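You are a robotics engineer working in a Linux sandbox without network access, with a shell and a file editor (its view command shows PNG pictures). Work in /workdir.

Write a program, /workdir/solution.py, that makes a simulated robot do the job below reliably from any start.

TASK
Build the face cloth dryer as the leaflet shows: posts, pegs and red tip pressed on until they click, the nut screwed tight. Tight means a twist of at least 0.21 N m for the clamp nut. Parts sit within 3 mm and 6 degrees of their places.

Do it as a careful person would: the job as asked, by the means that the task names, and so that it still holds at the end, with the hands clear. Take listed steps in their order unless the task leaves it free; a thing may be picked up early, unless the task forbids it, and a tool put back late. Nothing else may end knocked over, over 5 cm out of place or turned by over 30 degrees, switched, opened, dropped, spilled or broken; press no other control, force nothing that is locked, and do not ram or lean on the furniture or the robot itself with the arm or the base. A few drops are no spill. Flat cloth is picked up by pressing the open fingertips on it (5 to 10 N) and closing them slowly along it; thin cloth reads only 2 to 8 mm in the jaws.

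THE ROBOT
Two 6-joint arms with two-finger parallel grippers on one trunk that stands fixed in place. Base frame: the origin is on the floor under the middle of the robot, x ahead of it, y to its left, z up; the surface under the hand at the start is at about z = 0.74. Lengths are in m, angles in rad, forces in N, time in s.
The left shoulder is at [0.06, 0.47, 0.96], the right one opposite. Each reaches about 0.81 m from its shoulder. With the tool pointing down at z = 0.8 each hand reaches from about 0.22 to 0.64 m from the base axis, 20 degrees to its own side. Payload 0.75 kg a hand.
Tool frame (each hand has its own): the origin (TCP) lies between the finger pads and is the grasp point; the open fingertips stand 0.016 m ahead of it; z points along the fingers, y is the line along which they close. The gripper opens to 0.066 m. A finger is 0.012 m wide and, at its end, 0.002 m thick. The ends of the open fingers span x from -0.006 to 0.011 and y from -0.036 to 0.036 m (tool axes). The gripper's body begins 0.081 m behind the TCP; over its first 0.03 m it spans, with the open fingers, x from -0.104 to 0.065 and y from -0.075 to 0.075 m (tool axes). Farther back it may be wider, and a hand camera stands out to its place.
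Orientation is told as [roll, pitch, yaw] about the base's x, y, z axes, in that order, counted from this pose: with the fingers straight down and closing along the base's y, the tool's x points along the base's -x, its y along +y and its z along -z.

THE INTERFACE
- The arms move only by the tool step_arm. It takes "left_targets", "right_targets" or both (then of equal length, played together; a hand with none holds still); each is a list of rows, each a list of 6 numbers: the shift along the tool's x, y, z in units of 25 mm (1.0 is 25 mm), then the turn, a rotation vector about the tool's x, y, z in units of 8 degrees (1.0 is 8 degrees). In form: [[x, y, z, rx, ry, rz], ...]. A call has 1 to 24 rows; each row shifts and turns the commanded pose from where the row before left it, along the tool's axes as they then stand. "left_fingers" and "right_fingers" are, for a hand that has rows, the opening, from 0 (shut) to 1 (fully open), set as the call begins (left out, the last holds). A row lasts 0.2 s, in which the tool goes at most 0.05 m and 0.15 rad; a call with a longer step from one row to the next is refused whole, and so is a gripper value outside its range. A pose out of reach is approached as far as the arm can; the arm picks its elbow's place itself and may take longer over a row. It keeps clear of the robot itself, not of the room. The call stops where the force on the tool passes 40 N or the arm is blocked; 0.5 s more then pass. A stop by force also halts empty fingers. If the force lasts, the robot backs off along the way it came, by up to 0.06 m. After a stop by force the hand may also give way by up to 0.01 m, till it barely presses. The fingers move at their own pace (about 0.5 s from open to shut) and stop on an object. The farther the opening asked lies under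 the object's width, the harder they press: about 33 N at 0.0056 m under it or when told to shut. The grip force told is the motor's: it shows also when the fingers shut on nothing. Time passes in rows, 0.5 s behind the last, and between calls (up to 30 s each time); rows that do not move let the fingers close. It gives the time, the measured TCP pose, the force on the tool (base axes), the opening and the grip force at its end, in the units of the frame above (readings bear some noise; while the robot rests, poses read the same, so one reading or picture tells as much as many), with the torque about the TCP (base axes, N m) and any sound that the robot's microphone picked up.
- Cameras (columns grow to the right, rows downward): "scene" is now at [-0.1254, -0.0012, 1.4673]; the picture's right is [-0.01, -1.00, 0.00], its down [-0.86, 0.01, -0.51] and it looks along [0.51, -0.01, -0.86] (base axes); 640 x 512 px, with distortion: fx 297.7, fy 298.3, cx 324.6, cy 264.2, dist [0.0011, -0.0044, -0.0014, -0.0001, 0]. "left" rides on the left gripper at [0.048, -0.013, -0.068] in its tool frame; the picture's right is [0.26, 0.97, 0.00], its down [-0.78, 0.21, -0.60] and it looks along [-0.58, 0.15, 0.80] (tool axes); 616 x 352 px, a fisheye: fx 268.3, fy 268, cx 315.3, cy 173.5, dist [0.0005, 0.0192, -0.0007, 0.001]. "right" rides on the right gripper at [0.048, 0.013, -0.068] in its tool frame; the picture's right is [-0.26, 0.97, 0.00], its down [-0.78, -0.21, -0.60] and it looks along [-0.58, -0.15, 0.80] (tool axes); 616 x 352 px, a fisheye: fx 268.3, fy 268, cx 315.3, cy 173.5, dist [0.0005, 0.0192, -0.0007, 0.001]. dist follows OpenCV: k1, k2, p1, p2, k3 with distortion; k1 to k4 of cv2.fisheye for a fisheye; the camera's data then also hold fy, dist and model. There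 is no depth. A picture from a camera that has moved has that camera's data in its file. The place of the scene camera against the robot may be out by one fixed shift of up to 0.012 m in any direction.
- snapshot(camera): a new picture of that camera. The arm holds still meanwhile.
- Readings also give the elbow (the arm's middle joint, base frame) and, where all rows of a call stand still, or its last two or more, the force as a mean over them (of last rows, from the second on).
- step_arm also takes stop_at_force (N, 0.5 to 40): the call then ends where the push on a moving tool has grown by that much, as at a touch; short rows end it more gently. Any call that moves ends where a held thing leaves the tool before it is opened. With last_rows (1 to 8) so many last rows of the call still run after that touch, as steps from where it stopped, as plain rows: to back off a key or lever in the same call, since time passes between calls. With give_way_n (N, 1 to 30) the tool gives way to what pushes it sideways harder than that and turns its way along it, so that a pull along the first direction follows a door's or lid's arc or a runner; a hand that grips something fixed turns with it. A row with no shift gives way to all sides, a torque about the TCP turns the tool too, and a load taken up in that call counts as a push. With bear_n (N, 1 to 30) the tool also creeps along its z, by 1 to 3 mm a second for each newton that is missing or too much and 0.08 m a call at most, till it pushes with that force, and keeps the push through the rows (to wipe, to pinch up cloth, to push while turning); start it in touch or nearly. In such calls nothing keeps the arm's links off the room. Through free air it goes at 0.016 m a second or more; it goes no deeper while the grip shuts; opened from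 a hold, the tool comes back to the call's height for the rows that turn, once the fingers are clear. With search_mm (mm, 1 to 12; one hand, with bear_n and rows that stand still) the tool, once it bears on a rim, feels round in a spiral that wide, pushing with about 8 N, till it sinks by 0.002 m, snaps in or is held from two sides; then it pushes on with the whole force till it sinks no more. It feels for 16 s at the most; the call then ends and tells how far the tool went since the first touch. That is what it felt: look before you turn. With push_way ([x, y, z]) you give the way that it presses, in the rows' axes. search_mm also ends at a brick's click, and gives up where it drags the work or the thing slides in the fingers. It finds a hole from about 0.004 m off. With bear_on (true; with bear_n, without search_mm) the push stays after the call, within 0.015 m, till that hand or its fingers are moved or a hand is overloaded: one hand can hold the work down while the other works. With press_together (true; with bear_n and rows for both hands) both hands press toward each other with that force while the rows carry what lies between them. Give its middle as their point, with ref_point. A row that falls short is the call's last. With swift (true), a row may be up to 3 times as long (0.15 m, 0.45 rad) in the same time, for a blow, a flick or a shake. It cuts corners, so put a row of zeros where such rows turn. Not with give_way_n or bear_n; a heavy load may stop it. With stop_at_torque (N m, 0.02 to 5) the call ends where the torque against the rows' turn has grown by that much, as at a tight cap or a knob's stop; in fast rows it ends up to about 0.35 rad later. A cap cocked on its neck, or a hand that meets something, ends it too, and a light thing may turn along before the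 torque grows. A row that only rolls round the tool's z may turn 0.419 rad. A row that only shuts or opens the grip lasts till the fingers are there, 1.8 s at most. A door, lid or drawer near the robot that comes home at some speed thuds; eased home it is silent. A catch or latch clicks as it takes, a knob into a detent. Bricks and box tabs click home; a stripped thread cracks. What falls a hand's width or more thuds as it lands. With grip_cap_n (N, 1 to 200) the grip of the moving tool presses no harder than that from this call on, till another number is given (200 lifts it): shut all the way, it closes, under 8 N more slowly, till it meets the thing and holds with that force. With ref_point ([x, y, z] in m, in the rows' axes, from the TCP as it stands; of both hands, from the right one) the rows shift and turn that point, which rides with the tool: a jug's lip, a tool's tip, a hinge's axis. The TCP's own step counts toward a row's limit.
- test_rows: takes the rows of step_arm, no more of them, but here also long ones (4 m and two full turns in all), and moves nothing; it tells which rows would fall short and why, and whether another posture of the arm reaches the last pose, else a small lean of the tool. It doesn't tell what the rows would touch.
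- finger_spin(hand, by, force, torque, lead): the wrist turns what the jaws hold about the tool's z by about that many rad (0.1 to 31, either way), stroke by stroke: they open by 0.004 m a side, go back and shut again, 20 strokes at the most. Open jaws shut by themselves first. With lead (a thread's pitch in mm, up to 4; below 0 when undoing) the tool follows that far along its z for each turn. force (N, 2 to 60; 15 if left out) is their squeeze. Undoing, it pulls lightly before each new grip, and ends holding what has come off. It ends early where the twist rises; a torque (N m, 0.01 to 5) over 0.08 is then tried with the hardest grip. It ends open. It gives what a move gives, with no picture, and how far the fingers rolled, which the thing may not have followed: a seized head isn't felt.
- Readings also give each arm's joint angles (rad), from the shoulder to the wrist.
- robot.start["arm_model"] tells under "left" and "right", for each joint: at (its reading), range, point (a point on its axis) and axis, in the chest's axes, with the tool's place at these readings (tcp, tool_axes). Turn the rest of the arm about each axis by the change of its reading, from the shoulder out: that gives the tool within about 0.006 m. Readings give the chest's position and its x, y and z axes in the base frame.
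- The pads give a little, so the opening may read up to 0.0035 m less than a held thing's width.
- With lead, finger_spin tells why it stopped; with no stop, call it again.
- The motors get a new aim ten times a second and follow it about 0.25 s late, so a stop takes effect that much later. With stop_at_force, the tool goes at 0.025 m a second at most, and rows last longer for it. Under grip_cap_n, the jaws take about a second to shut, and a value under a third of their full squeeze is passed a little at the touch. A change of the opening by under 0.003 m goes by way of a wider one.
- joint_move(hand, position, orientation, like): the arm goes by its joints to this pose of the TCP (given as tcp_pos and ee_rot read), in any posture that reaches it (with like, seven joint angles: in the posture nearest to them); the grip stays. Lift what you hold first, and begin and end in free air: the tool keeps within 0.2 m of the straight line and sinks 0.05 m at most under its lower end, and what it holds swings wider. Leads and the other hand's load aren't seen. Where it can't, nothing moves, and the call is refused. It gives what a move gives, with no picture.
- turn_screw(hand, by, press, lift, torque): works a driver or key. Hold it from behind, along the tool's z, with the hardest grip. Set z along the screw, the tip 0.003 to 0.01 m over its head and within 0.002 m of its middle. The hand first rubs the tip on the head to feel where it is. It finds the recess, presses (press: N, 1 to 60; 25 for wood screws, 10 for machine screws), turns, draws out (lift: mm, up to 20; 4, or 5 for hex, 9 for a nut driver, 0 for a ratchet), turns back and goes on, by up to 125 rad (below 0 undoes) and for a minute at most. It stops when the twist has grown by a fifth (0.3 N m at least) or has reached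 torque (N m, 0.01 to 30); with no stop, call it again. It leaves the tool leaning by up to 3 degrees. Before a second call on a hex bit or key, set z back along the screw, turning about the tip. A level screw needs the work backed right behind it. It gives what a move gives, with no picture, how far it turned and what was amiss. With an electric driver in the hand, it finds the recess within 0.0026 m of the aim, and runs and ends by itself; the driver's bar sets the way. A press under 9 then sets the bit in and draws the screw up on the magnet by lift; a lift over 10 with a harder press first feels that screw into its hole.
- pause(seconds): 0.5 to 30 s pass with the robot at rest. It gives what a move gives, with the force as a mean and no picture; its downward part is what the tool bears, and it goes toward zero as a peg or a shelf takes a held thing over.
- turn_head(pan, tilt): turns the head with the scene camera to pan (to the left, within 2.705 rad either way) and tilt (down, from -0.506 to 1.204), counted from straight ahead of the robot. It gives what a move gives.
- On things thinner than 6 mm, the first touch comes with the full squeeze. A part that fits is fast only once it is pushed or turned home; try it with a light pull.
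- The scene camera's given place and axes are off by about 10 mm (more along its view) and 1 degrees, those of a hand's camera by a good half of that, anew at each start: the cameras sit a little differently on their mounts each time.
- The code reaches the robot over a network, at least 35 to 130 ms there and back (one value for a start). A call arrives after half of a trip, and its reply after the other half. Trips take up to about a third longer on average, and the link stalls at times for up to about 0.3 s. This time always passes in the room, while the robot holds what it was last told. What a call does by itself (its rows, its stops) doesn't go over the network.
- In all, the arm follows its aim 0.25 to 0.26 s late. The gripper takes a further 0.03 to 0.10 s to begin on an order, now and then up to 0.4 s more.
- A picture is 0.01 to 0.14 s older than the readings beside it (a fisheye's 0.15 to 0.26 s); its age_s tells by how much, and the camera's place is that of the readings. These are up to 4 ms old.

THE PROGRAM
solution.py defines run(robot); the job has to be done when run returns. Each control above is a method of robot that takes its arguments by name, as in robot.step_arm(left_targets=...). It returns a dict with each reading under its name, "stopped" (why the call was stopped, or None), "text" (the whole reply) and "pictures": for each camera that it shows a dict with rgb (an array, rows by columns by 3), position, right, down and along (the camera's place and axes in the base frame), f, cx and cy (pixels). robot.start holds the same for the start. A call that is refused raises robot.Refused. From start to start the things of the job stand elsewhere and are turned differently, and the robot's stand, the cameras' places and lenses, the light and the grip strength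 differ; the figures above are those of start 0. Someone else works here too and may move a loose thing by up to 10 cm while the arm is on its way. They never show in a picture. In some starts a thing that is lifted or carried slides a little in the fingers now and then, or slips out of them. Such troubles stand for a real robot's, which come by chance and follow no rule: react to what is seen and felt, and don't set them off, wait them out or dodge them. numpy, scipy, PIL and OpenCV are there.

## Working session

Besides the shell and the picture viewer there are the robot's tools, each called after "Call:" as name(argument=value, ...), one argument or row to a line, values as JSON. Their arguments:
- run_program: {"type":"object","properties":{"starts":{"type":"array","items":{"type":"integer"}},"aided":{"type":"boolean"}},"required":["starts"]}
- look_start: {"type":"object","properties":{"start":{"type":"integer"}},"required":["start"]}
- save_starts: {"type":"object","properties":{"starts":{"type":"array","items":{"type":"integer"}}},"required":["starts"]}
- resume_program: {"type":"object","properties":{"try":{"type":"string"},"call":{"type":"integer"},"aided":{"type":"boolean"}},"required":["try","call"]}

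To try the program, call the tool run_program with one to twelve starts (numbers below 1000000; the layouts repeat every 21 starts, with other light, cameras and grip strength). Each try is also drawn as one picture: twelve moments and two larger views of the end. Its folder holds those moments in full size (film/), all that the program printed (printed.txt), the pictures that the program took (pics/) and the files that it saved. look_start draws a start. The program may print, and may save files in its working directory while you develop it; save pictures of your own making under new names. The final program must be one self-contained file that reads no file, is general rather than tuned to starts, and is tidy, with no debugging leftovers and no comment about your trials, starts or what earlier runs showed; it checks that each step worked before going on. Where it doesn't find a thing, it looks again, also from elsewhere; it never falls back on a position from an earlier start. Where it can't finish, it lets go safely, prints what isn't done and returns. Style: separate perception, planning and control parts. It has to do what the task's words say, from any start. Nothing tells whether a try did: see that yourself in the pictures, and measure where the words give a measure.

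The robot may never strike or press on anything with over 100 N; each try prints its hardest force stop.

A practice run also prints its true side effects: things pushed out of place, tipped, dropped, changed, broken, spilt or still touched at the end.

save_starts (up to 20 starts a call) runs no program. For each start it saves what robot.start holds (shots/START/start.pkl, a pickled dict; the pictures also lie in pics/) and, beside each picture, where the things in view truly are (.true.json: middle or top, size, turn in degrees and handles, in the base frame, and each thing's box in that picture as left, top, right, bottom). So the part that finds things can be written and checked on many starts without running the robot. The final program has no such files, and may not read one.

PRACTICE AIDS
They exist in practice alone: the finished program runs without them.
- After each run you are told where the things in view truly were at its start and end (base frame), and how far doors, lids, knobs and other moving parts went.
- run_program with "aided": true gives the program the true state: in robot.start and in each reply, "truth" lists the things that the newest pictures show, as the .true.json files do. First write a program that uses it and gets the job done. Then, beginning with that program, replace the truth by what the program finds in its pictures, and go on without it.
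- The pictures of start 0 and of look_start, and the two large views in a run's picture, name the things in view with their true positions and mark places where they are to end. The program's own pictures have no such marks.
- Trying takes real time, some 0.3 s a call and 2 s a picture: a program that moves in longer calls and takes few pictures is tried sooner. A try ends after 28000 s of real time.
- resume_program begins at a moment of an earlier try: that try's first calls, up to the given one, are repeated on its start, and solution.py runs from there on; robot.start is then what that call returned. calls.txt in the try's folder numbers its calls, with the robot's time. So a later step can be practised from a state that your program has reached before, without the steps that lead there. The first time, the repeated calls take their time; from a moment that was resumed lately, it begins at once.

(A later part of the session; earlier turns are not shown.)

```bash
cd /workdir/dev; python fv.py 031_start33 190 214 236 1535 w=130 z=380; python t92.py 031_start33 191 197 | cut -c1-170; cat t97.py; cat t98.py; grep -n "def peg_shape" -A22 ../src/c_shapes.py; grep -h -A3 " drag " ../runs/0{29,31}_start*/notes.txt | grep -vE "nut|board" | cut -c1-110 | grep -E "drag " | awk '{print $5,$6,$7,$8,$9,$10,$11,$12,$13,$14}' | head -40
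```

```text
191 step_arm right t=366.1 [-0.113  1.025  0.99   0.079  0.429 -0.482] [0.7434, -0.5412, 0.7839] F [-6.5, 1.7, 4.2] op 0.0001  
192 joint_move right t=366.9 [-0.113  1.025  0.991  0.08   0.429 -0.485] [0.7427, -0.5409, 0.7831] F [9.1, -1.0, -2.1] op 0.0001  
193 joint_move right t=367.7 [-0.113  1.025  1.009  0.099  0.426 -0.499] [0.7388, -0.539, 0.777] F [-5.1, 0.2, -2.2] op 0.0001  
194 step_arm right t=368.9 [-0.115  1.037  1.     0.079  0.408 -0.483] [0.7407, -0.5423, 0.7732] F [-14.4, 1.3, 4.2] op 0.0001  
195 step_arm right t=370.1 [-0.115  1.038  1.002  0.08   0.401 -0.489] [0.7412, -0.5423, 0.7724] F [-6.3, 1.8, 6.4] op 0.0001  
196 step_arm right t=372.3 [-0.124  0.941  1.239  0.134  0.29  -0.553] [0.7046, -0.5428, 0.7616] F [15.5, -1.5, -5.4] op 0.0001  
197 step_arm right t=373.6 [-0.126  0.871  1.255  0.115  0.349 -0.534] [0.7025, -0.5428, 0.7934] F [13.1, -1.8, -6.7] op 0.0001  
from harness import *
def topview(B,extra=(),z=520):
    W=B.world; im=np.full((int(.75*z),int(1.35*z),3),230,np.uint8)
    px=lambda p:np.c_[(.68-p[:,1])*z,(.95-p[:,0])*z].astype(np.int32)
    C=dict(wood=(190,150,100),teal=(0,140,130),yellow=(220,190,0),white=(255,255,255),dark=(50,50,50),red=(220,0,0))
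    cv2.polylines(im,[px(apply(W.table.pose,np.array([[0,1.2,0],[0,0,0],[.8,0,0]])))],False,(0,0,0))
    for b in list(W.things())+list(extra):
        for c in sorted(b.shape.corners,key=lambda c:c[:,2].max()):
            H=cv2.convexHull(px(apply(b.pose,c))); cv2.fillPoly(im,[H],(255,0,255) if b in extra else C.get(b.colour,(150,150,150))); cv2.polylines(im,[H],True,(90,90,90))
    for h in W.hands:
        for r in (.68,.74): cv2.circle(im,tuple(px(h.shoulder[None])[0].tolist()),int(r*z),(0,0,255))
    return im
if __name__=='__main__':
    mosaic([topview(offline('/workdir/v','w%s'%s)) for s in sys.argv[1:]],2,'/workdir/v/a.png',sys.argv[1:])
from t97 import *
def probe(B,part):
    t=time.time(); r=B.planner.dragging(part)
    if r is None: print(part.name,part.middle,'none',B.planner._drag_ways(part)); return topview(B)
    h,q,T,way=r; anyhow={h:np.zeros(len(part.kind.grips)) for h in B.world.hands}
    print(part.name,part.middle,h.name,q,'z',T[:3,2],'x',T[:3,0],'way',way,'pick after %.2f'%B.planner.best_pick([part],anyhow,[shift(*way)@part.pose])[0],'%.1fs'%(time.time()-t))
    return topview(B,[part.moved(shift(*way)@part.pose)])
ims=[]
for s,name,at in ((1,'arm',(.686,.105)),(10,'arm',(.73,-.22)),(12,'peg',(.75,-.55)),(10,'dish',(0,0))):
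    B=offline('/workdir/v','w%d'%s); ims.append(probe(B,min([p for p in B.world.parts[name] if p.pose is not None],key=lambda p:np.linalg.norm(p.middle[:2]-at))))
mosaic(ims,2,'/workdir/v/a.png')
87:def peg_shape():
88-    """A socket for the arm's pin, with two jaws beside it."""
89-    s = Shape(1.3, spine=shift(15.9 * MM, 0, -3.9 * MM))
90-    s.cylinder(7.5, 0, 13.7, 0.1)
91-    s.circle(3.9, 0, -1, hole=True)
92-    s.block(6, 11.9, -3, 3, 2, 11.7)
93-    s.spacing = 1.8
94-    for side in (1, -1):
95-        sections = ((-35.7, 0.2, 4.5), (-3.9, 2.0, 6.15), (27.9, 5.1, 7.8))
96-        s.loft([(z, rectangle(*sorted([side * a, side * b]), -5.15, 5.15)) for z, a, b in sections], at=shift(15.9))
97-    return s.done()
98-
99-
100-def short_post_shape():
101-    s = Shape(1.5, symmetry=6)
102-    s.spigot(lambda inset: hexagon(14 - 2 * inset), 22, 0, 1.5, 1.5)
103-    s.spigot(lambda inset: hexagon(12 - 2 * inset), 117, 133, 1.5, 1.5)
104-    s.spacing = 2.5
105-    s.prism(hexagon(19), 22, 117)
106-    return s.done()
107-
108-
109-def threaded_post_shape():
arm [ 0.726 -0.224 0.745] [-0.027 0.048 0. ] [
hub [0.714 0.141 0.765] [-0.09 0. 0. ] [-0.54 1.126
peg [ 0.749 -0.547 0.745] [-0.03 0. 0. ] [-0.091
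peg [ 0.749 -0.548 0.745] [-0.039 -0.039 0. ] [-0.11
peg [ 0.755 -0.551 0.745] [-0.039 -0.039 0. ] [-0.082
hub [0.67 0.035 0.759] [-0.078 0.045 0. ] [-0.625 1.155
peg [ 0.649 -0.315 0.756] [-0.087 0.023 0. ] [0.235
peg [ 0.724 -0.331 0.756] [-0.053 -0.014 0. ] [
peg [ 0.727 -0.33 0.755] [-0.09 0. 0. ] [
peg [ 0.729 -0.33 0.755] [-0.09 0. 0. ] [0.185
arm [0.686 0.107 0.746] [-0.023 0.087 0. ] [-0.539 1.129
hub [0.713 0.137 0.766] [-0.09 0. 0. ] [-0.546 1.128
peg [ 0.748 -0.547 0.745] [-0.03 0. 0. ] [-0.112
peg [ 0.753 -0.547 0.745] [-0.039 -0.039 0. ] [-0.083
peg [ 0.756 -0.548 0.745] [-0.039 -0.039 0. ] [-0.098
peg [ 0.764 -0.549 0.744] [-0.055 0. 0. ] [-0.101
peg [ 0.768 -0.549 0.744] [-0.055 0. 0. ] [-0.095
peg [ 0.772 -0.549 0.745] [-0.055 0. 0. ] [-0.095
peg [ 0.775 -0.549 0.744] [-0.055 0. 0. ] [-0.097
peg [ 0.782 -0.549 0.746] [-0.055 0. 0. ] [-0.102
peg [ 0.783 -0.549 0.745] [-0.055 0. 0. ] [-0.086
peg [ 0.786 -0.549 0.745] [-0.055 0. 0. ] [-0.11
peg [ 0.79 -0.548 0.744] [-0.09 0. 0. ] [-0.107
peg [ 0.796 -0.548 0.744] [-0.09 0. 0. ] [-0.093
peg [ 0.796 -0.548 0.745] [-0.09 0. 0. ] [-0.093
peg [ 0.801 -0.548 0.745] [-0.09 0. 0. ] [-0.092
peg [ 0.801 -0.547 0.745] [-0.09 0. 0. ] [-0.089
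peg [ 0.802 -0.549 0.745] [-0.09 0. 0. ] [-0.097
hub [0.67 0.039 0.758] [-0.078 0.045 0. ] [-0.63 1.168
```

View /workdir/v/a.png

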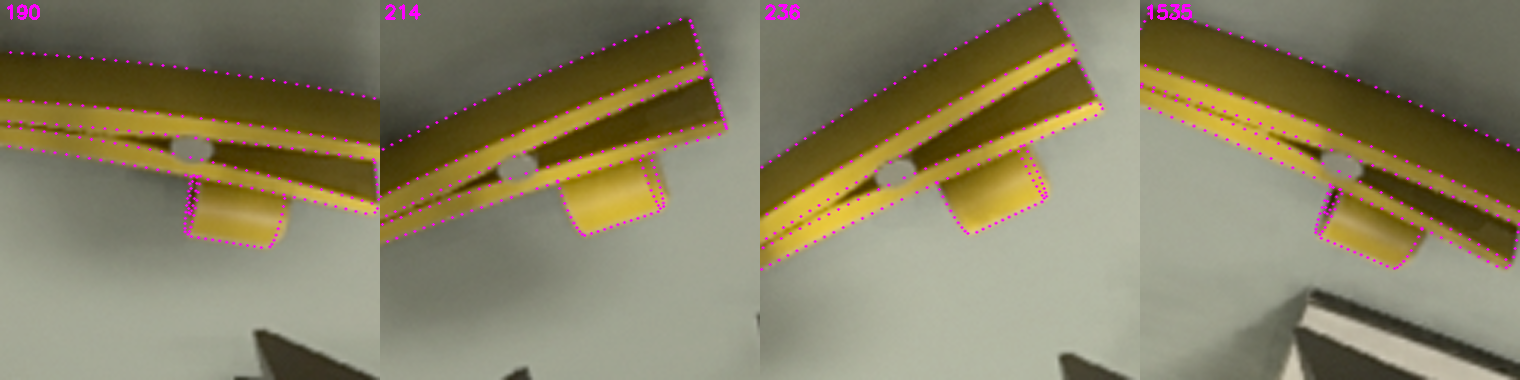

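```bash
cd /workdir; ls; ls dev | tr '\n' ' '; wc -l src/*.py; nproc; free -g
```

```text
dev
pics
runs
shots
solution.py
src
src_029
src_030
src_031
start0
v
__pycache__ all.sh arm0.py build.py cal0.pkl cal21.pkl cal42.pkl core.py e1.py e2.py e3.py e4.py e5.py e80.py e81.py e82.py e83.py e84.py e85.py e86.py e87.py ed.py fake.py fit0.py found0.pkl fv.py go.sh harness.py jd.py jn.py kin0.py lib0.py mock.py mon.sh nl.py nolog.py pk.py plot.py pm.py rd.py rig0.pkl rig0b.pkl rs.py sf.py shapes0.py sr.py sum.py sv.py sw.py t1.py t10.py t100.py t101.py t102.py t103.py t104.py t105.py t106.py t107.py t108.py t109.py t11.py t110.py t111.py t112.py t113.py t114.py t115.py t12.py t13.py t14.py t15.py t16.py t17.py t18.py t19.py t2.py t20.py t21.py t22.py t23.py t3.py t30.py t4.py t40.py t41.py t42.py t43.py t44.py t45.py t5.py t50.py t51.py t52.py t6.py t60.py t61.py t62.py t63.py t64.py t65.py t66.py t67.py t7.py t70.py t71.py t8.py t80.py t81.py t82.py t9.py t90.py t91.py t92.py t93.py t94.py t95.py t96.py t97.py t98.py t99.py top.py view.py    342 src/a_geometry.py
    72 src/b_kinematics.py
   181 src/c_shapes.py
   489 src/d_vision.py
   291 src/e_search.py
   198 src/f_clearance.py
   170 src/g_parts.py
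   460 src/h_planner.py
   329 src/i_control.py
   258 src/j_scout.py
   719 src/k_task.py
  3509 total
2
               total        used        free      shared  buff/cache   available
Mem:               3           0           3           0           0           3
Swap:              0           0           0
```

```bash
cd /workdir/src; cat k_task.py | head -420
```

```text
# ======================================================================
# The job
# ======================================================================

def note(*words):
    print(*words)


def in_lane(part, lane):
    return part.kind.cloud.room(part.pose[None], lane, 9 * MM)[0] < 8 * MM


class Builder:
    PATIENCE = 12

    def __init__(self, robot):
        self.rng = np.random.default_rng(0)
        self.world = World(make_hands(robot.start))
        self.link = Link(robot, self.world.hands)
        self.planner = Planner(self.world, self.rng)
        self.mover = Mover(self.link, self.world, self.rng)
        self.scout = Scout(self.link, self.world, self.planner, self.mover, self.rng)
        self.servos, self.glances = self.mover.servos, []

    # ---- taking, handing over and putting down

    def close_on(self, hand, part, grip, width, gap, approach=None, span=None):
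        """Bring the open fingers from where they hover to a grip, or askew of it to straddle a wider span, and shut them."""
        approach, span = (grip, width) if approach is None else (approach, span)
        servo, goal, self.glances = self.servos[hand], part.pose @ approach, []
        try:
            for back, step, tolerance in ((12, 12, [1.2, 1.2, 3]), (0, 5, [1.8, 1.8, 1.3])):
                if servo.line(goal @ shift(z=-back * MM), step * MM, span + 2 * gap if back else None):
                    raise Trouble(f"the fingers are blocked on their way to the {part.name}")
                servo.settle(goal @ shift(z=-back * MM), np.array(tolerance) * MM, 2)
            miss = (inv(goal) @ hand.tool)[:3, 3]
            servo.fingers(0)
            note("  grip", part.name, hand.name, "miss", np.round(miss / MM, 1), "width %.1f/%.1f" % (hand.opening / MM, width / MM))
            if not width - 5 * MM < hand.opening < span + 3.5 * MM:
                raise Trouble(f"the fingers missed the {part.name}")
        except Trouble:
            part.failures += 1
            servo.fingers(max(span, hand.opening) + 2 * gap)
            servo.line(hand.tool @ shift(z=-self.planner.HOVER))
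            raise
        hand.load, hand.grip, hand.width = part, grip @ shift(*miss * [1, 0, 1]), width

    def let_go(self, hand, gap=Kind.GAP):
        servo, hand.load = self.servos[hand], None
        servo.fingers(hand.width + 2 * gap)
        servo.line(hand.tool @ shift(z=-self.planner.BACK - 5 * MM))

    def as_expected(self, hand, part):
        """Measure a part that lies on the table from where a hand hovers; False if it lies otherwise than was thought."""
        expected, picture = part.pose, self.link.picture(hand)
        earlier = [glance for seen, glance in self.glances if seen is part][-2:]
        self.scout.measure([picture] + earlier, {part: spread([3, 3, 1], [3, 3, 4])}, reconsider=True)
        share = support([picture], part, self.world.things(part))[0]
        self.glances.append((part, picture))
        note("  look", part.name, "%.2f" % share, fmt(offset(part.pose, expected)))
        if share < self.scout.PLAIN - 0.08 * part.doubts:
            part.pose, part.doubts, self.glances = expected, part.doubts + 1, []
            if part.colour:
                part.lose()
            raise Trouble(f"the {part.name} is not where it was seen")
        return not part.shape.differs(part.pose, expected)

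    def take(self, part, choices, i):
        """Close on a part that lies on the table; False if that has to be planned anew."""
        hand = choices.hand
        approach, span, _, index = (column[i] for column in part.kind.approaches)
        part.pose = choices.poses[i]
        hover = part.pose @ approach @ shift(z=-self.planner.HOVER)
        q, narrow = hand.nearest(hover, choices.postures[i]), span + 2 * choices.gaps[i]
        roomy = gripper_room(hover[None], WIDE_OPEN, self.world.obstacles())[0] > 7 * MM
        self.mover.make_room(hand, [q, choices.postures[i]])
        self.mover.travel(hand, q, WIDE_OPEN if roomy else narrow)
        if not self.as_expected(hand, part):
            return False
        self.close_on(hand, part, part.kind.grips[index], part.kind.widths[index], choices.gaps[i], approach, span)
        part.setbacks = 0
        return True

    def pick(self, part, choices, i):
        if not self.take(part, choices, i):
            return None
        hand = choices.hand
        self.servos[hand].line(raised(hand.tool, self.planner.LIFT + 3 * MM))
        return hand

    def put_down(self, hand, poses):
        """Put the held part down in one of these poses or, failing that, on a free place."""
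        part, servo = hand.load, self.servos[hand]
        near = (spot for lying in self.planner.ways_to_lie(hand)
                for spot in islice(self.planner.handy_spots(part, hand, self.world.foot.middle, lying=lying), 12))
        while True:
            choice = self.planner.placings(hand, part, poses, joining=False, held=True) if len(poses) else None
            if choice and np.isfinite(choice.costs[0]):
                break
            poses = next(near, None)
            if poses is None:
                raise Trouble(f"there is no place for the {part.name}")
        q = hand.nearest(raised(choice.poses[0], self.planner.LIFT) @ hand.grip, choice.postures[0])
        self.mover.make_room(hand, [q, choice.postures[0]])
        self.mover.travel(hand, q)
        servo.line(raised(choice.poses[0], 7 * MM) @ hand.grip)
        servo.line(raised(choice.poses[0], -2 * MM) @ hand.grip, step=3 * MM)
        rested = shift(*(part.middle - apply(choice.poses[0], part.shape.middle)) * [1, 1, 0]) @ choice.poses[0]
        self.let_go(hand, choice.gaps[0])
        part.pose = rested
        if max(R[2] @ rested[2, :3] for R in part.shape.rests) < 0.999:
            part.lose()
        elif self.scout.measure([self.link.picture(hand)], {part: spread([4, 4, 1], [3, 3, 6])})[0] < self.scout.SURE:
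            part.pose = rested

    def hand_over(self, giver, costs, copies):
        """Pass the held part to the other hand, in the cheapest of its grips that both arms can meet for."""
        part, taker = giver.load, giver.other
        kind = part.kind
        for i in varied(kind.grips, costs + 0.3 * part.failures * self.rng.random(len(costs)), 8):
            grip = kind.shape.copies[copies[i]] @ kind.grips[i]
            meeting = self.planner.meeting(giver, grip)
            if meeting:
                break
        else:
            raise Trouble(f"the hands cannot meet to pass the {part.name}")
        self.mover.make_room(giver, [meeting[0]])
        self.mover.travel(giver, meeting[0])
        hover = taker.nearest(part.pose @ grip @ shift(z=-self.planner.HOVER), meeting[1])
        self.mover.travel(taker, hover, 50 * MM, may_send_away=False)
        pictures = [self.link.picture(giver), self.link.picture(taker)]
        before = part.pose
        share, = self.scout.measure(pictures, {part: held_doubt(giver) + spread(2.5, 0.5)}, anchor=1, reconsider=True)
        note("  meet", part.name, "%.2f" % share, np.round(offset(part.pose, before) / ([MM] * 3 + [DEG] * 3), 1))
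        if share < self.scout.FAINT:
            part.pose, part.failures = before, part.failures + 1
            raise Trouble(f"the {part.name} is not seen in the {giver.name} hand")
        giver.grip = inv(part.pose) @ giver.tool
        if part.shape.differs(part.pose, before) and np.linalg.norm(offset(part.pose, before)[3:]) > 0.4:
            return giver
        part.pose = part.pose @ kind.shape.copies[copies[i]]
        giver.grip = inv(part.pose) @ giver.tool
        self.close_on(taker, part, kind.grips[i], kind.widths[i], kind.GAP)
        self.let_go(giver)
        return taker

    def fetch(self, parts, places):
        """Get one of these like parts into a hand, in a grip that is fit for joining it at one of the places."""
        planner, kind = self.planner, parts[0].kind
        goals = [parent.pose @ seat for parent, seat in places]
        levels = planner.prospects(parts[0], goals)
        hand, handovers = next((hand for hand in self.world.hands if hand.load), None), 0
        for _ in range(10):
            if not hand:
                known = [part for part in parts if part.pose is not None and not part.parent]
                if not known:
                    raise Trouble(f"no {parts[0].name} is to be found")
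                cost, part, choices, i = planner.best_pick(known, levels[-1])
                note(" pick", parts[0].name, "%.2f" % cost, choices and choices.hand.name,
                     [[round(float(level[h].min()), 2) for h in self.world.hands] for level in levels])
                if kind.stands and cost > planner.REGRASP + 0.5:
                    if self.ferry(known[0], levels[0], cost):
                        continue
                if not np.isfinite(cost) or part.failures % 3 == 2:
                    if self.drag(part if np.isfinite(cost) else known[0]):
                        continue
                if not np.isfinite(cost):
                    raise Trouble(f"there is no way to take the {parts[0].name}")
                hand, handovers = self.pick(part, choices, i), 0
                continue
            direct = planner.placings(hand, hand.load, goals, joining=True, held=True).costs[0]
            if kind.stands:
                if np.isfinite(direct):
                    return hand
                self.put_down(hand, [])
                hand = None
                continue
            costs, copies = planner.partners(kind, hand.grip, hand.width)
            costs = costs + planner.HANDOVER + kind.weakness + levels[max(2 - handovers % 4, 0)][hand.other]
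            note("  direct %.2f handover %.2f" % (direct, costs.min()))
            if np.isfinite(direct) and direct <= costs.min() + 0.2:
                return hand
            hand, handovers = self.hand_over(hand, costs, copies), handovers + 1
        raise Trouble(f"the {parts[0].name} could not be brought into a good grip")

    def move(self, part, poses, choices, i):
        hand = self.pick(part, choices, i)
        if hand:
            self.put_down(hand, poses)

    def ferry(self, part, onward, direct_cost=np.inf):
        """Move a part to where it is easier to take, if that is worth it."""
        for cost, poses in self.planner.ferry_spots(part, onward):
            first, choices, i = self.planner.best_move(part, poses)
            note("  ferry %.2f + %.2f" % (first, cost))
            if 0.5 * first + self.planner.REGRASP + cost < direct_cost:
                self.move(part, poses, choices, i)
                return True
        return False

    def drag(self, part):
        """Draw a part that is hard to take to a better place, with the shut fingertips pressed on it; False if there is no way."""
        plan = self.planner.dragging(part)
        if not plan:
            return False
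        hand, q, tool, way = plan
        servo, expected, hover = self.servos[hand], part.middle, hand.nearest(raised(tool, self.planner.LIFT), q)
        self.mover.make_room(hand, [hover, q])
        self.mover.travel(hand, hover, 30 * MM)
        if not self.as_expected(hand, part):
            return True
        tool, self.glances = shift(*part.middle - expected) @ tool, []
        note("  drag", part.name, part.middle, way, q)
        servo.line(raised(tool, 8 * MM), opening=0.0)
        servo.settle(raised(tool, 8 * MM), np.array([1.5, 1.5, 3]) * MM, 2)
        servo.line(tool, 3 * MM)
        servo.press(tool[:3, 3], -np.outer([2, 4, 4], EZ), -np.outer([1, 1, 1], EZ))
        note("  pressed", fmt(offset(hand.tool, tool)))
        servo.line(shift(*way) @ hand.tool, 5 * MM, force=1.5 * unit(way) - 4 * EZ)
        note("  dragged", fmt(offset(hand.tool, tool)))
        servo.line(raised(hand.tool, self.planner.LIFT))
        part.pose, part.failures = shift(*way / 2) @ part.pose, 0
        part.lose()
        self.scout.search_missing(part.name)
        return True

    # ---- making room for the dryer

    def tidy(self, part, dryer, lane):
        """Move a part if it lies in the foot's lane, or if it would be hard to take once the dryer stands."""
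        world, planner, kind = self.world, self.planner, part.kind
        anyhow = onward = {hand: np.zeros(len(kind.grips)) for hand in world.hands}
        with world.imagining(dryer, part.name):
            if kind.stands:
                onward = planner.prospects(part, [dryer[part.name][0].pose])[0]

        def later(poses=None):
            with world.imagining(dryer, part.name):
                return planner.best_pick([part], onward, poses)[0] - min(*(costs.min() for costs in onward.values()), 9)

        for _ in range(5):
            if part.pose is None:
                return
            now, then, blocking = planner.best_pick([part], anyhow)[0], later(), in_lane(part, lane)
            if now > 2 and min(hand.reach(part.middle) for hand in world.hands) > 0.66 and self.drag(part):
                continue
            if not blocking and (then < 1 or then < now + 0.7):
                return
            note(" tidy", part.name, part.middle, "lane" if blocking else "later %.1f" % then)
            receiver = min(world.hands, key=lambda hand: onward[hand].min() + 10 * hand.reach(part.middle))
            best = (np.inf,)
            for poses in islice(planner.handy_spots(part, receiver, dryer["foot"][0].middle, lane), 8):
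                if not kind.stands or later(poses) < (2 if blocking else min(2, then - 0.6)):
                    best = min(best, (*planner.best_move(part, poses), poses), key=lambda option: option[0])
                if best[0] < 1:
                    break
            if np.isfinite(best[0]):
                hand = self.pick(part, *best[1:3])
                if hand:
                    with world.imagining(dryer, part.name):
                        choice = planner.placings(hand, part, best[3], joining=False, held=True)
                    self.put_down(hand, choice.poses[:1] if np.isfinite(choice.costs[0]) else best[3])
                continue
            own = {receiver: anyhow[receiver], receiver.other: anyhow[receiver] + np.inf}
            if not ((blocking or then > 2.5) and self.ferry(part, own, planner.best_pick([part], own)[0] + planner.REGRASP)):
                return

    def place_foot(self):
        """Slide the foot to where both hands can work on it, once the way is clear."""
        world, foot = self.world, self.world.foot
        slides = 0
        for attempt in range(8):
            site = self.planner.foot_site(0.3 + 0.2 * slides) if attempt < 7 else foot.pose[:3, 3]
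            note("site", site, "from", foot.pose[:3, 3], [round(float(h.reach(site)), 3) for h in world.hands])
            way = (site - foot.pose[:3, 3]) * [1, 1, 0]
            lane = [foot.moved(shift(*way * share) @ foot.pose) for share in np.linspace(0.1, 1, 10)]
            there = np.linalg.norm(way) < 5 * MM
            if there or not attempt or any(in_lane(part, lane) for part in world.loose()):
                for part in world.loose():
                    self.tidy(part, world.finished(site), lane)
            if there:
                return
            if not any(in_lane(part, lane) for part in world.loose()):
                self.slide_foot(way)
                slides += 1

    def slide_foot(self, way):
        foot, best = self.world.foot, (np.inf,)
        for hand in self.world.hands:
            choices = self.planner.pickings(hand, foot)
            costs, postures = choices.costs + foot.kind.flaws, choices.postures
            for share in np.linspace(0.1, 1, 10):
                ends = shift(*way * share) @ choices.poses @ foot.kind.grips
                postures, before = hand.nearest(ends, postures), postures
                costs += np.where(np.abs(postures - before).max(1) < 0.4, 0.15 * hand.strain(postures), np.inf)
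            costs += np.where(gripper_room(ends, WIDE_OPEN, self.world.obstacles(foot)) > 5 * MM, 0, np.inf)
            best = min(best, (costs.min(), choices, costs.argmin()), key=lambda option: option[0])
        if not np.isfinite(best[0]):
            raise Trouble("no hand can slide the foot")
        if not self.take(foot, *best[1:]):
            return
        hand = best[1].hand
        servo, goal, level = self.servos[hand], shift(*way) @ hand.tool, foot.pose
        try:
            servo.line(goal)
            force, before = 5.0, np.inf
            for _ in range(25):
                left = (goal - hand.tool)[:3, 3] * [1, 1, 0]
                force, before = force + 1.5 * (left @ unit(way) > before - 1.5 * MM), left @ unit(way)
                tug = np.outer([force, force / 3], unit(left + 8 * MM * unit(way)))
                note("  tug %.1f" % force, left)
                if before < 3 * MM or force > 24 or servo.press(foot.middle, tug, unit(tug), goal):
                    break
            servo.relax()
        finally:
            self.let_go(hand, 8 * MM)
            foot.pose = shift(*(foot.pose[:2, 3] - level[:2, 3])) @ level
        share, = self.scout.measure([self.link.picture(hand)], {foot: spread([5, 5, 0.5], [0.2, 0.2, 12])})
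        note("  foot %.2f" % share, foot.pose[:3, 3])
        if share < self.scout.FAINT:
            foot.lose()
            raise Trouble("the foot is not where it was slid to")

    # ---- joining

    def add(self, name, places):
        """Join one more part of this name at one of the places."""
        if name == "hub":
            places[0][0].pose = self.planner.crown_pose()
        hand = self.fetch(self.world.parts[name], places)
        (Screwing if name == "nut" else Joining)(self, hand, places).run()

    # ---- the whole job

    def next_step(self):
        """Do the next thing that the leaflet asks for; False if there is none."""
        world = self.world
        if not world.surveyed:
            self.scout.survey()
            world.surveyed = True
        elif not world.foot_placed:
            self.place_foot()
            world.foot_placed = True
        elif world.open_steps():
            self.add(*world.open_steps()[0])
        else:
            return False
        return True

    def recover(self):
        """Put down what is not wanted or keeps failing in its present grip, and look for what is missing."""
        world = self.world
        if world.surveyed and world.open_steps():
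            wanted = world.open_steps()[0][0] if world.foot_placed else "foot"
            for hand in world.hands:
                if hand.load:
                    hand.load.setbacks += 1
                    if hand.load.name != wanted or hand.load.colour and hand.load.setbacks % 4 == 0:
                        self.put_down(hand, [])
            self.scout.search_missing(wanted)
            if world.foot.pose is None:
                raise Trouble("the foot is not to be found")

    def finish(self):
        """Leave the hands empty and clear, and tell what is not done."""
        world = self.world
        for hand in sorted(world.hands, key=lambda hand: not hand.load):
            try:
                if hand.load:
                    self.put_down(hand, [])
                self.mover.rest(hand)
            except Exception as trouble:
                print(f"the {hand.name} arm stays where it is:", trouble)
        undone = [f"{name} ({len(places)} to go)" for name, places in world.open_steps()]
        undone += [part.fault for part in world.built() if part.fault]
        print("not done: " + ", ".join(undone) if undone else "the dryer is built")

    def build(self):
        troubles = 0
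        while troubles < self.PATIENCE:
            try:
                if troubles:
                    self.recover()
                if not self.next_step():
                    break
                troubles = 0
            except Exception as trouble:
                print("trying again:", trouble)
                note(traceback.format_exc()) if not isinstance(trouble, Trouble) else None
                troubles += 1
        self.finish()


def fmt(twist):
    return np.round(twist / ([MM] * 3 + [DEG] * 3), 1)


class Joining:
    """Puts the part that a hand holds on its seat, while the other hand watches."""

    PECKS = np.array([[0, 0], [0, 0], [0, 0], [1, 0], [-1, 0], [0, 1], [0, -1]]) * 1.6 * MM

    def __init__(self, builder, hand, places):
        self.builder, self.hand, self.part, self.servo = builder, hand, hand.load, builder.servos[hand]
        self.kind, self.world, self.link = self.part.kind, builder.world, builder.link
        self.choice = builder.planner.placings(hand, self.part, [parent.pose @ seat for parent, seat in places], joining=True, held=True)
        if not np.isfinite(self.choice.costs[0]):
            raise Trouble(f"the {self.part.name} cannot be joined in this grip")
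        self.parent = places[self.choice.which[0]][0]
        self.seat = inv(self.parent.pose) @ self.choice.poses[0]
        self.watched, self.clicks, self.aside = False, self.link.clicks, np.zeros(2)
        self.postures = self.sweep()

    @property
    def home(self):
        return self.parent.pose @ self.seat

    def tool_at(self, height):
```

```bash
cd /workdir/src; sed -n 420,720p k_task.py
```

```text
    def tool_at(self, height):
        return self.home @ shift(*self.aside, height) @ self.hand.grip

    def astray(self):
        """The twist from the seat to the part, in the seat's axes."""
        return offset(inv(self.home) @ self.part.pose, np.eye(4))

    @property
    def fast(self):
        return self.link.clicks > self.clicks

    @property
    def inside(self):
        astray = self.astray()
        return np.linalg.norm(astray[:2]) < 5 * MM and astray[2] < self.kind.entry - 3 * MM and np.linalg.norm(astray[3:5]) < 10 * DEG

    @property
    def done(self):
        return self.fast if self.kind.clicks else self.astray()[2] < self.kind.slack

    # ---- looking

    def watch(self, eye):
        """Bring the other hand to where it sees the joint across the sight from this eye; tell whether it got there."""
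        points = apply(self.home, grid([-0.006, -0.006, 0.004], [0.006, 0.006, self.kind.entry + 0.016], 0.012).reshape(-1, 3))
        there = self.builder.scout.watch(self.hand.other, points, eye, self.hand, self.postures)
        self.watched |= there
        return there

    def pictures(self, wider=False):
        """A picture from each hand and, if asked, one more from elsewhere."""
        pictures = [self.link.picture(eye) for eye in (self.hand, self.hand.other)[:1 + self.watched]]
        if wider and self.watch(pictures[-1].pose[:3, 3]):
            pictures.append(self.link.picture(self.hand.other))
        if self.parent.name == "arm":
            self.builder.scout.measure_crown(pictures)
        return pictures

    def leeway(self, guide):
        """How far the counterpart may lie from where it is thought to; an arm can only swing about its tenon."""
        if guide.name != "arm":
            return spread([2.5, 2.5, 2], [0.8, 0.8, 3])
        to_middle = about_origin(guide.pose[:3, 3] - guide.middle)
        return to_middle @ spread(1.3, [0.7, 0.7, 2.5]) @ to_middle.T

    def look(self, pictures, doubts, guesses=None):
        """Measure the part and its counterpart against each other; tell whether both are confirmed.

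        Of the fits with each of the doubts from each of the guesses, a later one has to be plainly better to be preferred.
        """
        hand, part, scout = self.hand, self.part, self.builder.scout
        post, hub = (self.world.parts[name][0] for name in ("threaded post", "hub"))
        guide = together([post, hub] if hub.parent and self.parent in (post, hub) else [self.parent])
        before, was, fits = part.pose, guide.pose, []
        if self.inside and not guesses:
            part.pose = shift(*self.home[:3, :2] @ -self.astray()[:2]) @ before
            fits.append((scout.measure_joined(pictures, part, guide), part.pose, guide.pose))
        for doubt, guess in product(doubts, guesses or [before]):
            part.pose, guide.pose = guess, was
            both = {part: doubt, guide: self.leeway(guide)}
            shares = scout.measure(pictures[::-1], both, anchor=-1) if guesses else scout.measure(pictures, both)
            fits.append((shares, part.pose, guide.pose))
        note("  fits", *[np.round(fit[0], 2) for fit in fits]) if len(fits) > 1 else None
        shares, part.pose, guide.pose = fits[np.argmax([sum(fit[0]) - 0.04 * i for i, fit in enumerate(fits)])]
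        seen = min(shares[:1 + self.watched]) > Scout.SURE
        note("  moved", fmt(offset(part.pose, before)))
        if seen:
            self.world.correct(guide.members[0], guide.pose)
        else:
            part.pose = before
        if hand.load:
            hand.grip = inv(part.pose) @ hand.tool
        note("  joint", np.round(shares, 2), fmt(offset(guide.pose, was)), "astray", fmt(self.astray()))
        return seen

    def find(self, pictures):
        """Look for the held part, with ever wider doubts."""
        hand, doubt = self.hand, square_up(self.hand)
        pads = hand.tool @ shift(*FINGERTIP - EZ * 4 * MM)
        turned = [pads @ frame(ry(angle * DEG)) @ inv(pads) @ self.part.pose for angle in (20, -20, 40, -40)]
        return (self.look(pictures, [doubt / 16, doubt]) or self.look(pictures, [4 * doubt, 9 * held_doubt(hand)])
                or self.look(pictures, [2 * doubt], turned))

    def confirm(self, pictures=None):
        """Measure the held part against its counterpart, and make sure that it can still be joined."""
        hand, part = self.hand, self.part
        if not (self.find(pictures or self.pictures()) or self.find(self.pictures(wider=True))):
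            self.world.foot.doubts += 1
            raise Trouble(f"the {part.name} and the {self.parent.name} are not seen as expected")
        if np.linalg.norm(self.astray()[3:]) > 25 * DEG:
            raise Trouble(f"the {part.name} has turned in the fingers")
        tool = self.tool_at(0)
        roomy = gripper_room(tool[None], hand.width, self.world.obstacles(part))[0] > -0.7 * MM
        if not (self.inside or roomy and np.isfinite(hand.strain(hand.nearest(tool, hand.joints)))):
            raise Trouble(f"the {part.name} cannot be joined as it lies in the fingers")

    def check(self):
        """Look for the part in its joint, once the fingers are off it."""
        part, pictures = self.part, self.pictures()
        guesses = [part.pose] * (part.pose is not None) + [self.home @ shift(z=self.kind.entry * share) for share in (0.1, 0.6, 1)]
        for guess in guesses:
            part.pose = guess
            if self.look(pictures, [spread([2, 2, 4], [2, 2, 4])]) and np.linalg.norm(self.astray()[:2]) < 4 * MM:
                break
        else:
            part.pose = self.home
            if not self.fast:
                part.lose()
                raise Trouble(f"the {part.name} is not on its seat")
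        note("  RESULT", part.name, "clicks", self.link.clicks - self.clicks, fmt(self.astray()))

    # ---- moving

    def sweep(self):
        """The postures that the arm takes at work, with the first at the joint's mouth and the last well over it."""
        return [self.hand.nearest(T, self.choice.postures[0]) for T in
                (self.tool_at(self.kind.entry), self.tool_at(0), self.tool_at(0) @ shift(z=-Planner.BACK),
                 self.tool_at(self.kind.lift))]

    def approach(self):
        hand, mover = self.hand, self.builder.mover
        mover.make_room(hand, self.postures)
        mover.travel(hand, self.postures[-1])
        self.watch((hand.rig.tool(self.postures[0]) @ hand.rig.mount)[:3, 3])
        self.confirm()

    def hover(self, height, tolerance):
        """Come to a height over the seat, centred to within the tolerance."""
        self.servo.settle(self.tool_at(height), np.array([tolerance, tolerance, 2 * MM]), 4, inv(self.hand.grip)[:3, 3])

    def push(self, height, force):
        """Bear toward a height over the seat while the push leans round in a circle, so that the bevels guide the part."""
        around, axes = np.vstack([np.c_[regular(10, 1.0), np.zeros(10)], np.zeros((2, 3))]), self.home[:3, :3].T
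        forces = min(0.3 * force, 2.5) * around - force * EZ
        self.servo.press(self.part.pose[:3, 3], forces @ axes, (around - EZ) @ axes, self.tool_at(height))
        note("  push %2d" % force, fmt(self.astray()))

    def enter(self):
        """Set the part on the mouth of the joint and push; tell whether it went in."""
        entry = self.kind.entry
        self.hover(entry + 3.5 * MM, 0.8 * MM)
        note("  hover  ", fmt(self.astray()), np.round(self.aside / MM, 1))
        self.clicks = self.link.clicks
        self.servo.touch(self.tool_at(entry - 2 * MM), np.array([0.5, 0.5, 1.5]) * MM, inv(self.hand.grip)[:3, 3])
        note("  touch  ", fmt(self.astray()))
        for force in (4, 8):
            self.push(entry - 2 * MM, force)
            if self.fast or self.astray()[2] < entry - 4 * MM:
                return True
        return False

    def insert(self):
        """Try where the joint is seen, then where it is seen from more sides, then round about."""
        kind = self.kind
        if kind.clear > kind.entry:
            self.servo.line(self.tool_at(kind.clear + 8 * MM))
            self.confirm()
            self.hover(kind.clear + 4 * MM, 1.2 * MM)
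        for i, self.aside in enumerate(self.PECKS):
            self.servo.line(self.tool_at(kind.entry + 7 * MM))
            self.confirm(self.pictures(wider=i or self.part.setbacks))
            if self.enter():
                return
        raise Trouble(f"the {self.part.name} does not go in")

    def drive(self, forces):
        """Push the part down to its seat, harder only where it sticks, and on till it clicks if it is one that does."""
        level = 0
        for _ in range(10):
            height = self.astray()[2]
            self.push(max(height - 6 * MM, 0), forces[level])
            if self.fast if self.kind.clicks else level and self.astray()[2] < 2 * MM:
                break
            level += self.astray()[2] > height - 1.5 * MM or self.astray()[2] < 3 * MM
            if level == len(forces) or self.astray()[2] < -3 * MM:
                break
        self.servo.relax()

    def fasten(self):
        """Drive the part home; harder only once it is seen to be in its joint, for it may slide or turn in the fingers."""
        for forces in ((4,) if self.kind.clicks else (4, 8), (8, 13), (13, 19, 26)):
            if not self.fast:
                self.drive(forces)
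            if self.fast:
                return
            self.confirm()
            if not self.inside:
                self.confirm(self.pictures(wider=True))
            if not self.inside:
                raise Trouble(f"the {self.part.name} has missed its joint")
            if self.done:
                return

    def retake(self):
        self.builder.close_on(self.hand, self.part, shift(z=MM) @ self.hand.grip, self.hand.width, self.choice.gaps[0])

    def run(self):
        builder, hand, part, gap = self.builder, self.hand, self.part, self.choice.gaps[0]
        self.approach()
        for attempt in range(4):
            try:
                self.retake() if attempt else self.insert()
                self.fasten()
            except Trouble as trouble:
                if hand.load and not self.fast and (self.kind.clicks or not self.inside):
                    self.servo.line(raised(hand.tool, self.kind.lift - self.astray()[2]), 5 * MM)
                    raise
                print(trouble)
            builder.let_go(hand, gap)
            self.check()
            if self.done:
                break
        else:
            part.fault = f"the {part.name} is not surely home"
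        part.parent, part.seat = self.parent, self.seat
        if part.name == "hub":
            self.parent.pose = part.pose @ inv(self.seat)


class Screwing(Joining):
    """Sets the nut on its thread, runs it down with a light grip and turns it tight with a firm one."""

    TIGHT = 0.31  # as read, which includes the wrist's own friction
    LIGHT_GRIP, FULL_GRIP = 16, 200
    fast = done = False

    def turning_posture(self, q, height, tip=EZ * FINGERTIP):
        """The posture near q with a point of the tool on the nut at a height: upright, or leaning as little as the reach demands."""
        hand, point = self.hand, apply(self.home, EZ * (height + 4.5 * MM))
        turn, outward = hand.rig.tool(q)[:3, :3], unit((point - hand.shoulder) * [1, 1, 0])
        tools = [frame(turn_onto(turn[:, 2], unit(lean * outward - self.home[:3, 2])) @ turn, point) for lean in np.arange(0, 0.5, 0.012)]
        postures = hand.nearest(np.array(tools) @ shift(*-tip), q)
        return postures[np.argmax(postures[:, 2] > 0.44)]

    def sweep(self):
        postures = super().sweep()
        turning = [self.turning_posture(postures[0], height) for height in (0, 25 * MM)]
        return postures[:1] + [q + [0, 0, 0, 0, 0, roll] for q in turning for roll in np.arange(8) * np.pi / 4] + postures[1:]

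    def roll_range(self):
        """How far the wrist can roll back and on from where it is."""
        rolls, q = np.arange(0, 3.0, 0.05), self.turning_posture(self.hand.joints, self.astray()[2] + 2 * MM)
        free = np.isfinite(self.hand.strain(np.c_[np.tile(q[:5] + [0, 0, 0, 0, 0.01], (len(rolls), 1)), rolls]))
        return np.array([-1, 1]) * rolls[free].max(initial=1.0) - q[5]

    def retake(self):
        """Each stroke begins with a grip of its own."""

    def regrip(self, firmly=False):
        """Let go, roll back, look, and take the nut again: lightly on the wrist's axis, or firmly in the middle of the pads."""
        hand, part, servo = self.hand, self.part, self.servo
        servo.relax()
        hand.load = None
        servo.fingers(hand.width + 16 * MM)
        servo.roll(self.roll_range()[0])
        if not any(self.look(self.pictures(wider), [spread([1, 1, 3], [1.5, 1.5, 1])]) for wider in (False, True)):
            raise Trouble("the nut is not seen on its thread")
        tip = FINGERTIP * [0.8 if firmly else 0.1, 0, 1]
        goal = hand.rig.tool(self.turning_posture(hand.joints, self.astray()[2], tip))
        if (np.abs(offset(goal, hand.tool)) > np.repeat([12 * MM, 6 * DEG], 3)).any():
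            servo.line(goal)
        servo.settle(goal, np.array([0.8, 0.8, 1.3]) * MM, 4, tip)
        servo.fingers(0, grip_cap_n=self.FULL_GRIP if firmly else self.LIGHT_GRIP)
        note("  regrip", fmt(offset(goal, hand.tool)), "%.1f lean %.1f" % (hand.opening / MM, np.arccos(-goal[2, 2]) / DEG))
        hand.load, hand.grip = part, inv(part.pose) @ hand.tool

    def stroke(self):
        """Turn the nut as far as the wrist can, in slow stages lest the fingers slide off it; tell whether it stalled."""
        servo, down = self.servo, -self.home[None, :3, 2].repeat(2, 0)
        servo.press(self.part.pose[:3, 3], 3 * down, down)
        self.fast = True
        for angle in [self.roll_range()[1] / 3] * 3:
            stopped = servo.roll(angle, 0.13, stop_at_torque=0.13)
            note("  STROKE", bool(stopped), "%.2f %.3f %.1f" % (self.hand.joints[5], servo.torque, self.hand.opening / MM), fmt(self.astray()))
            if stopped or servo.torque > 0.18:
                return True
        return False

    def fasten(self):
        hand, servo = self.hand, self.servo
        if hand.load:
            self.drive((4, 8))
        try:
            for _ in range(18):
                self.regrip()
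                if self.stroke() and self.astray()[2] < 5.5 * MM:
                    self.regrip(firmly=True)
                    self.done = servo.twist(self.TIGHT)
                if self.done:
                    break
            servo.relax()
        finally:
            hand.load = None
            servo.fingers(hand.width + 2 * Kind.GAP, grip_cap_n=self.FULL_GRIP)
        for arm in self.world.parts["arm"]:
            arm.pose = arm.parent.pose @ arm.seat if arm.parent else arm.pose


def run(robot):
    Builder(robot).build()
```

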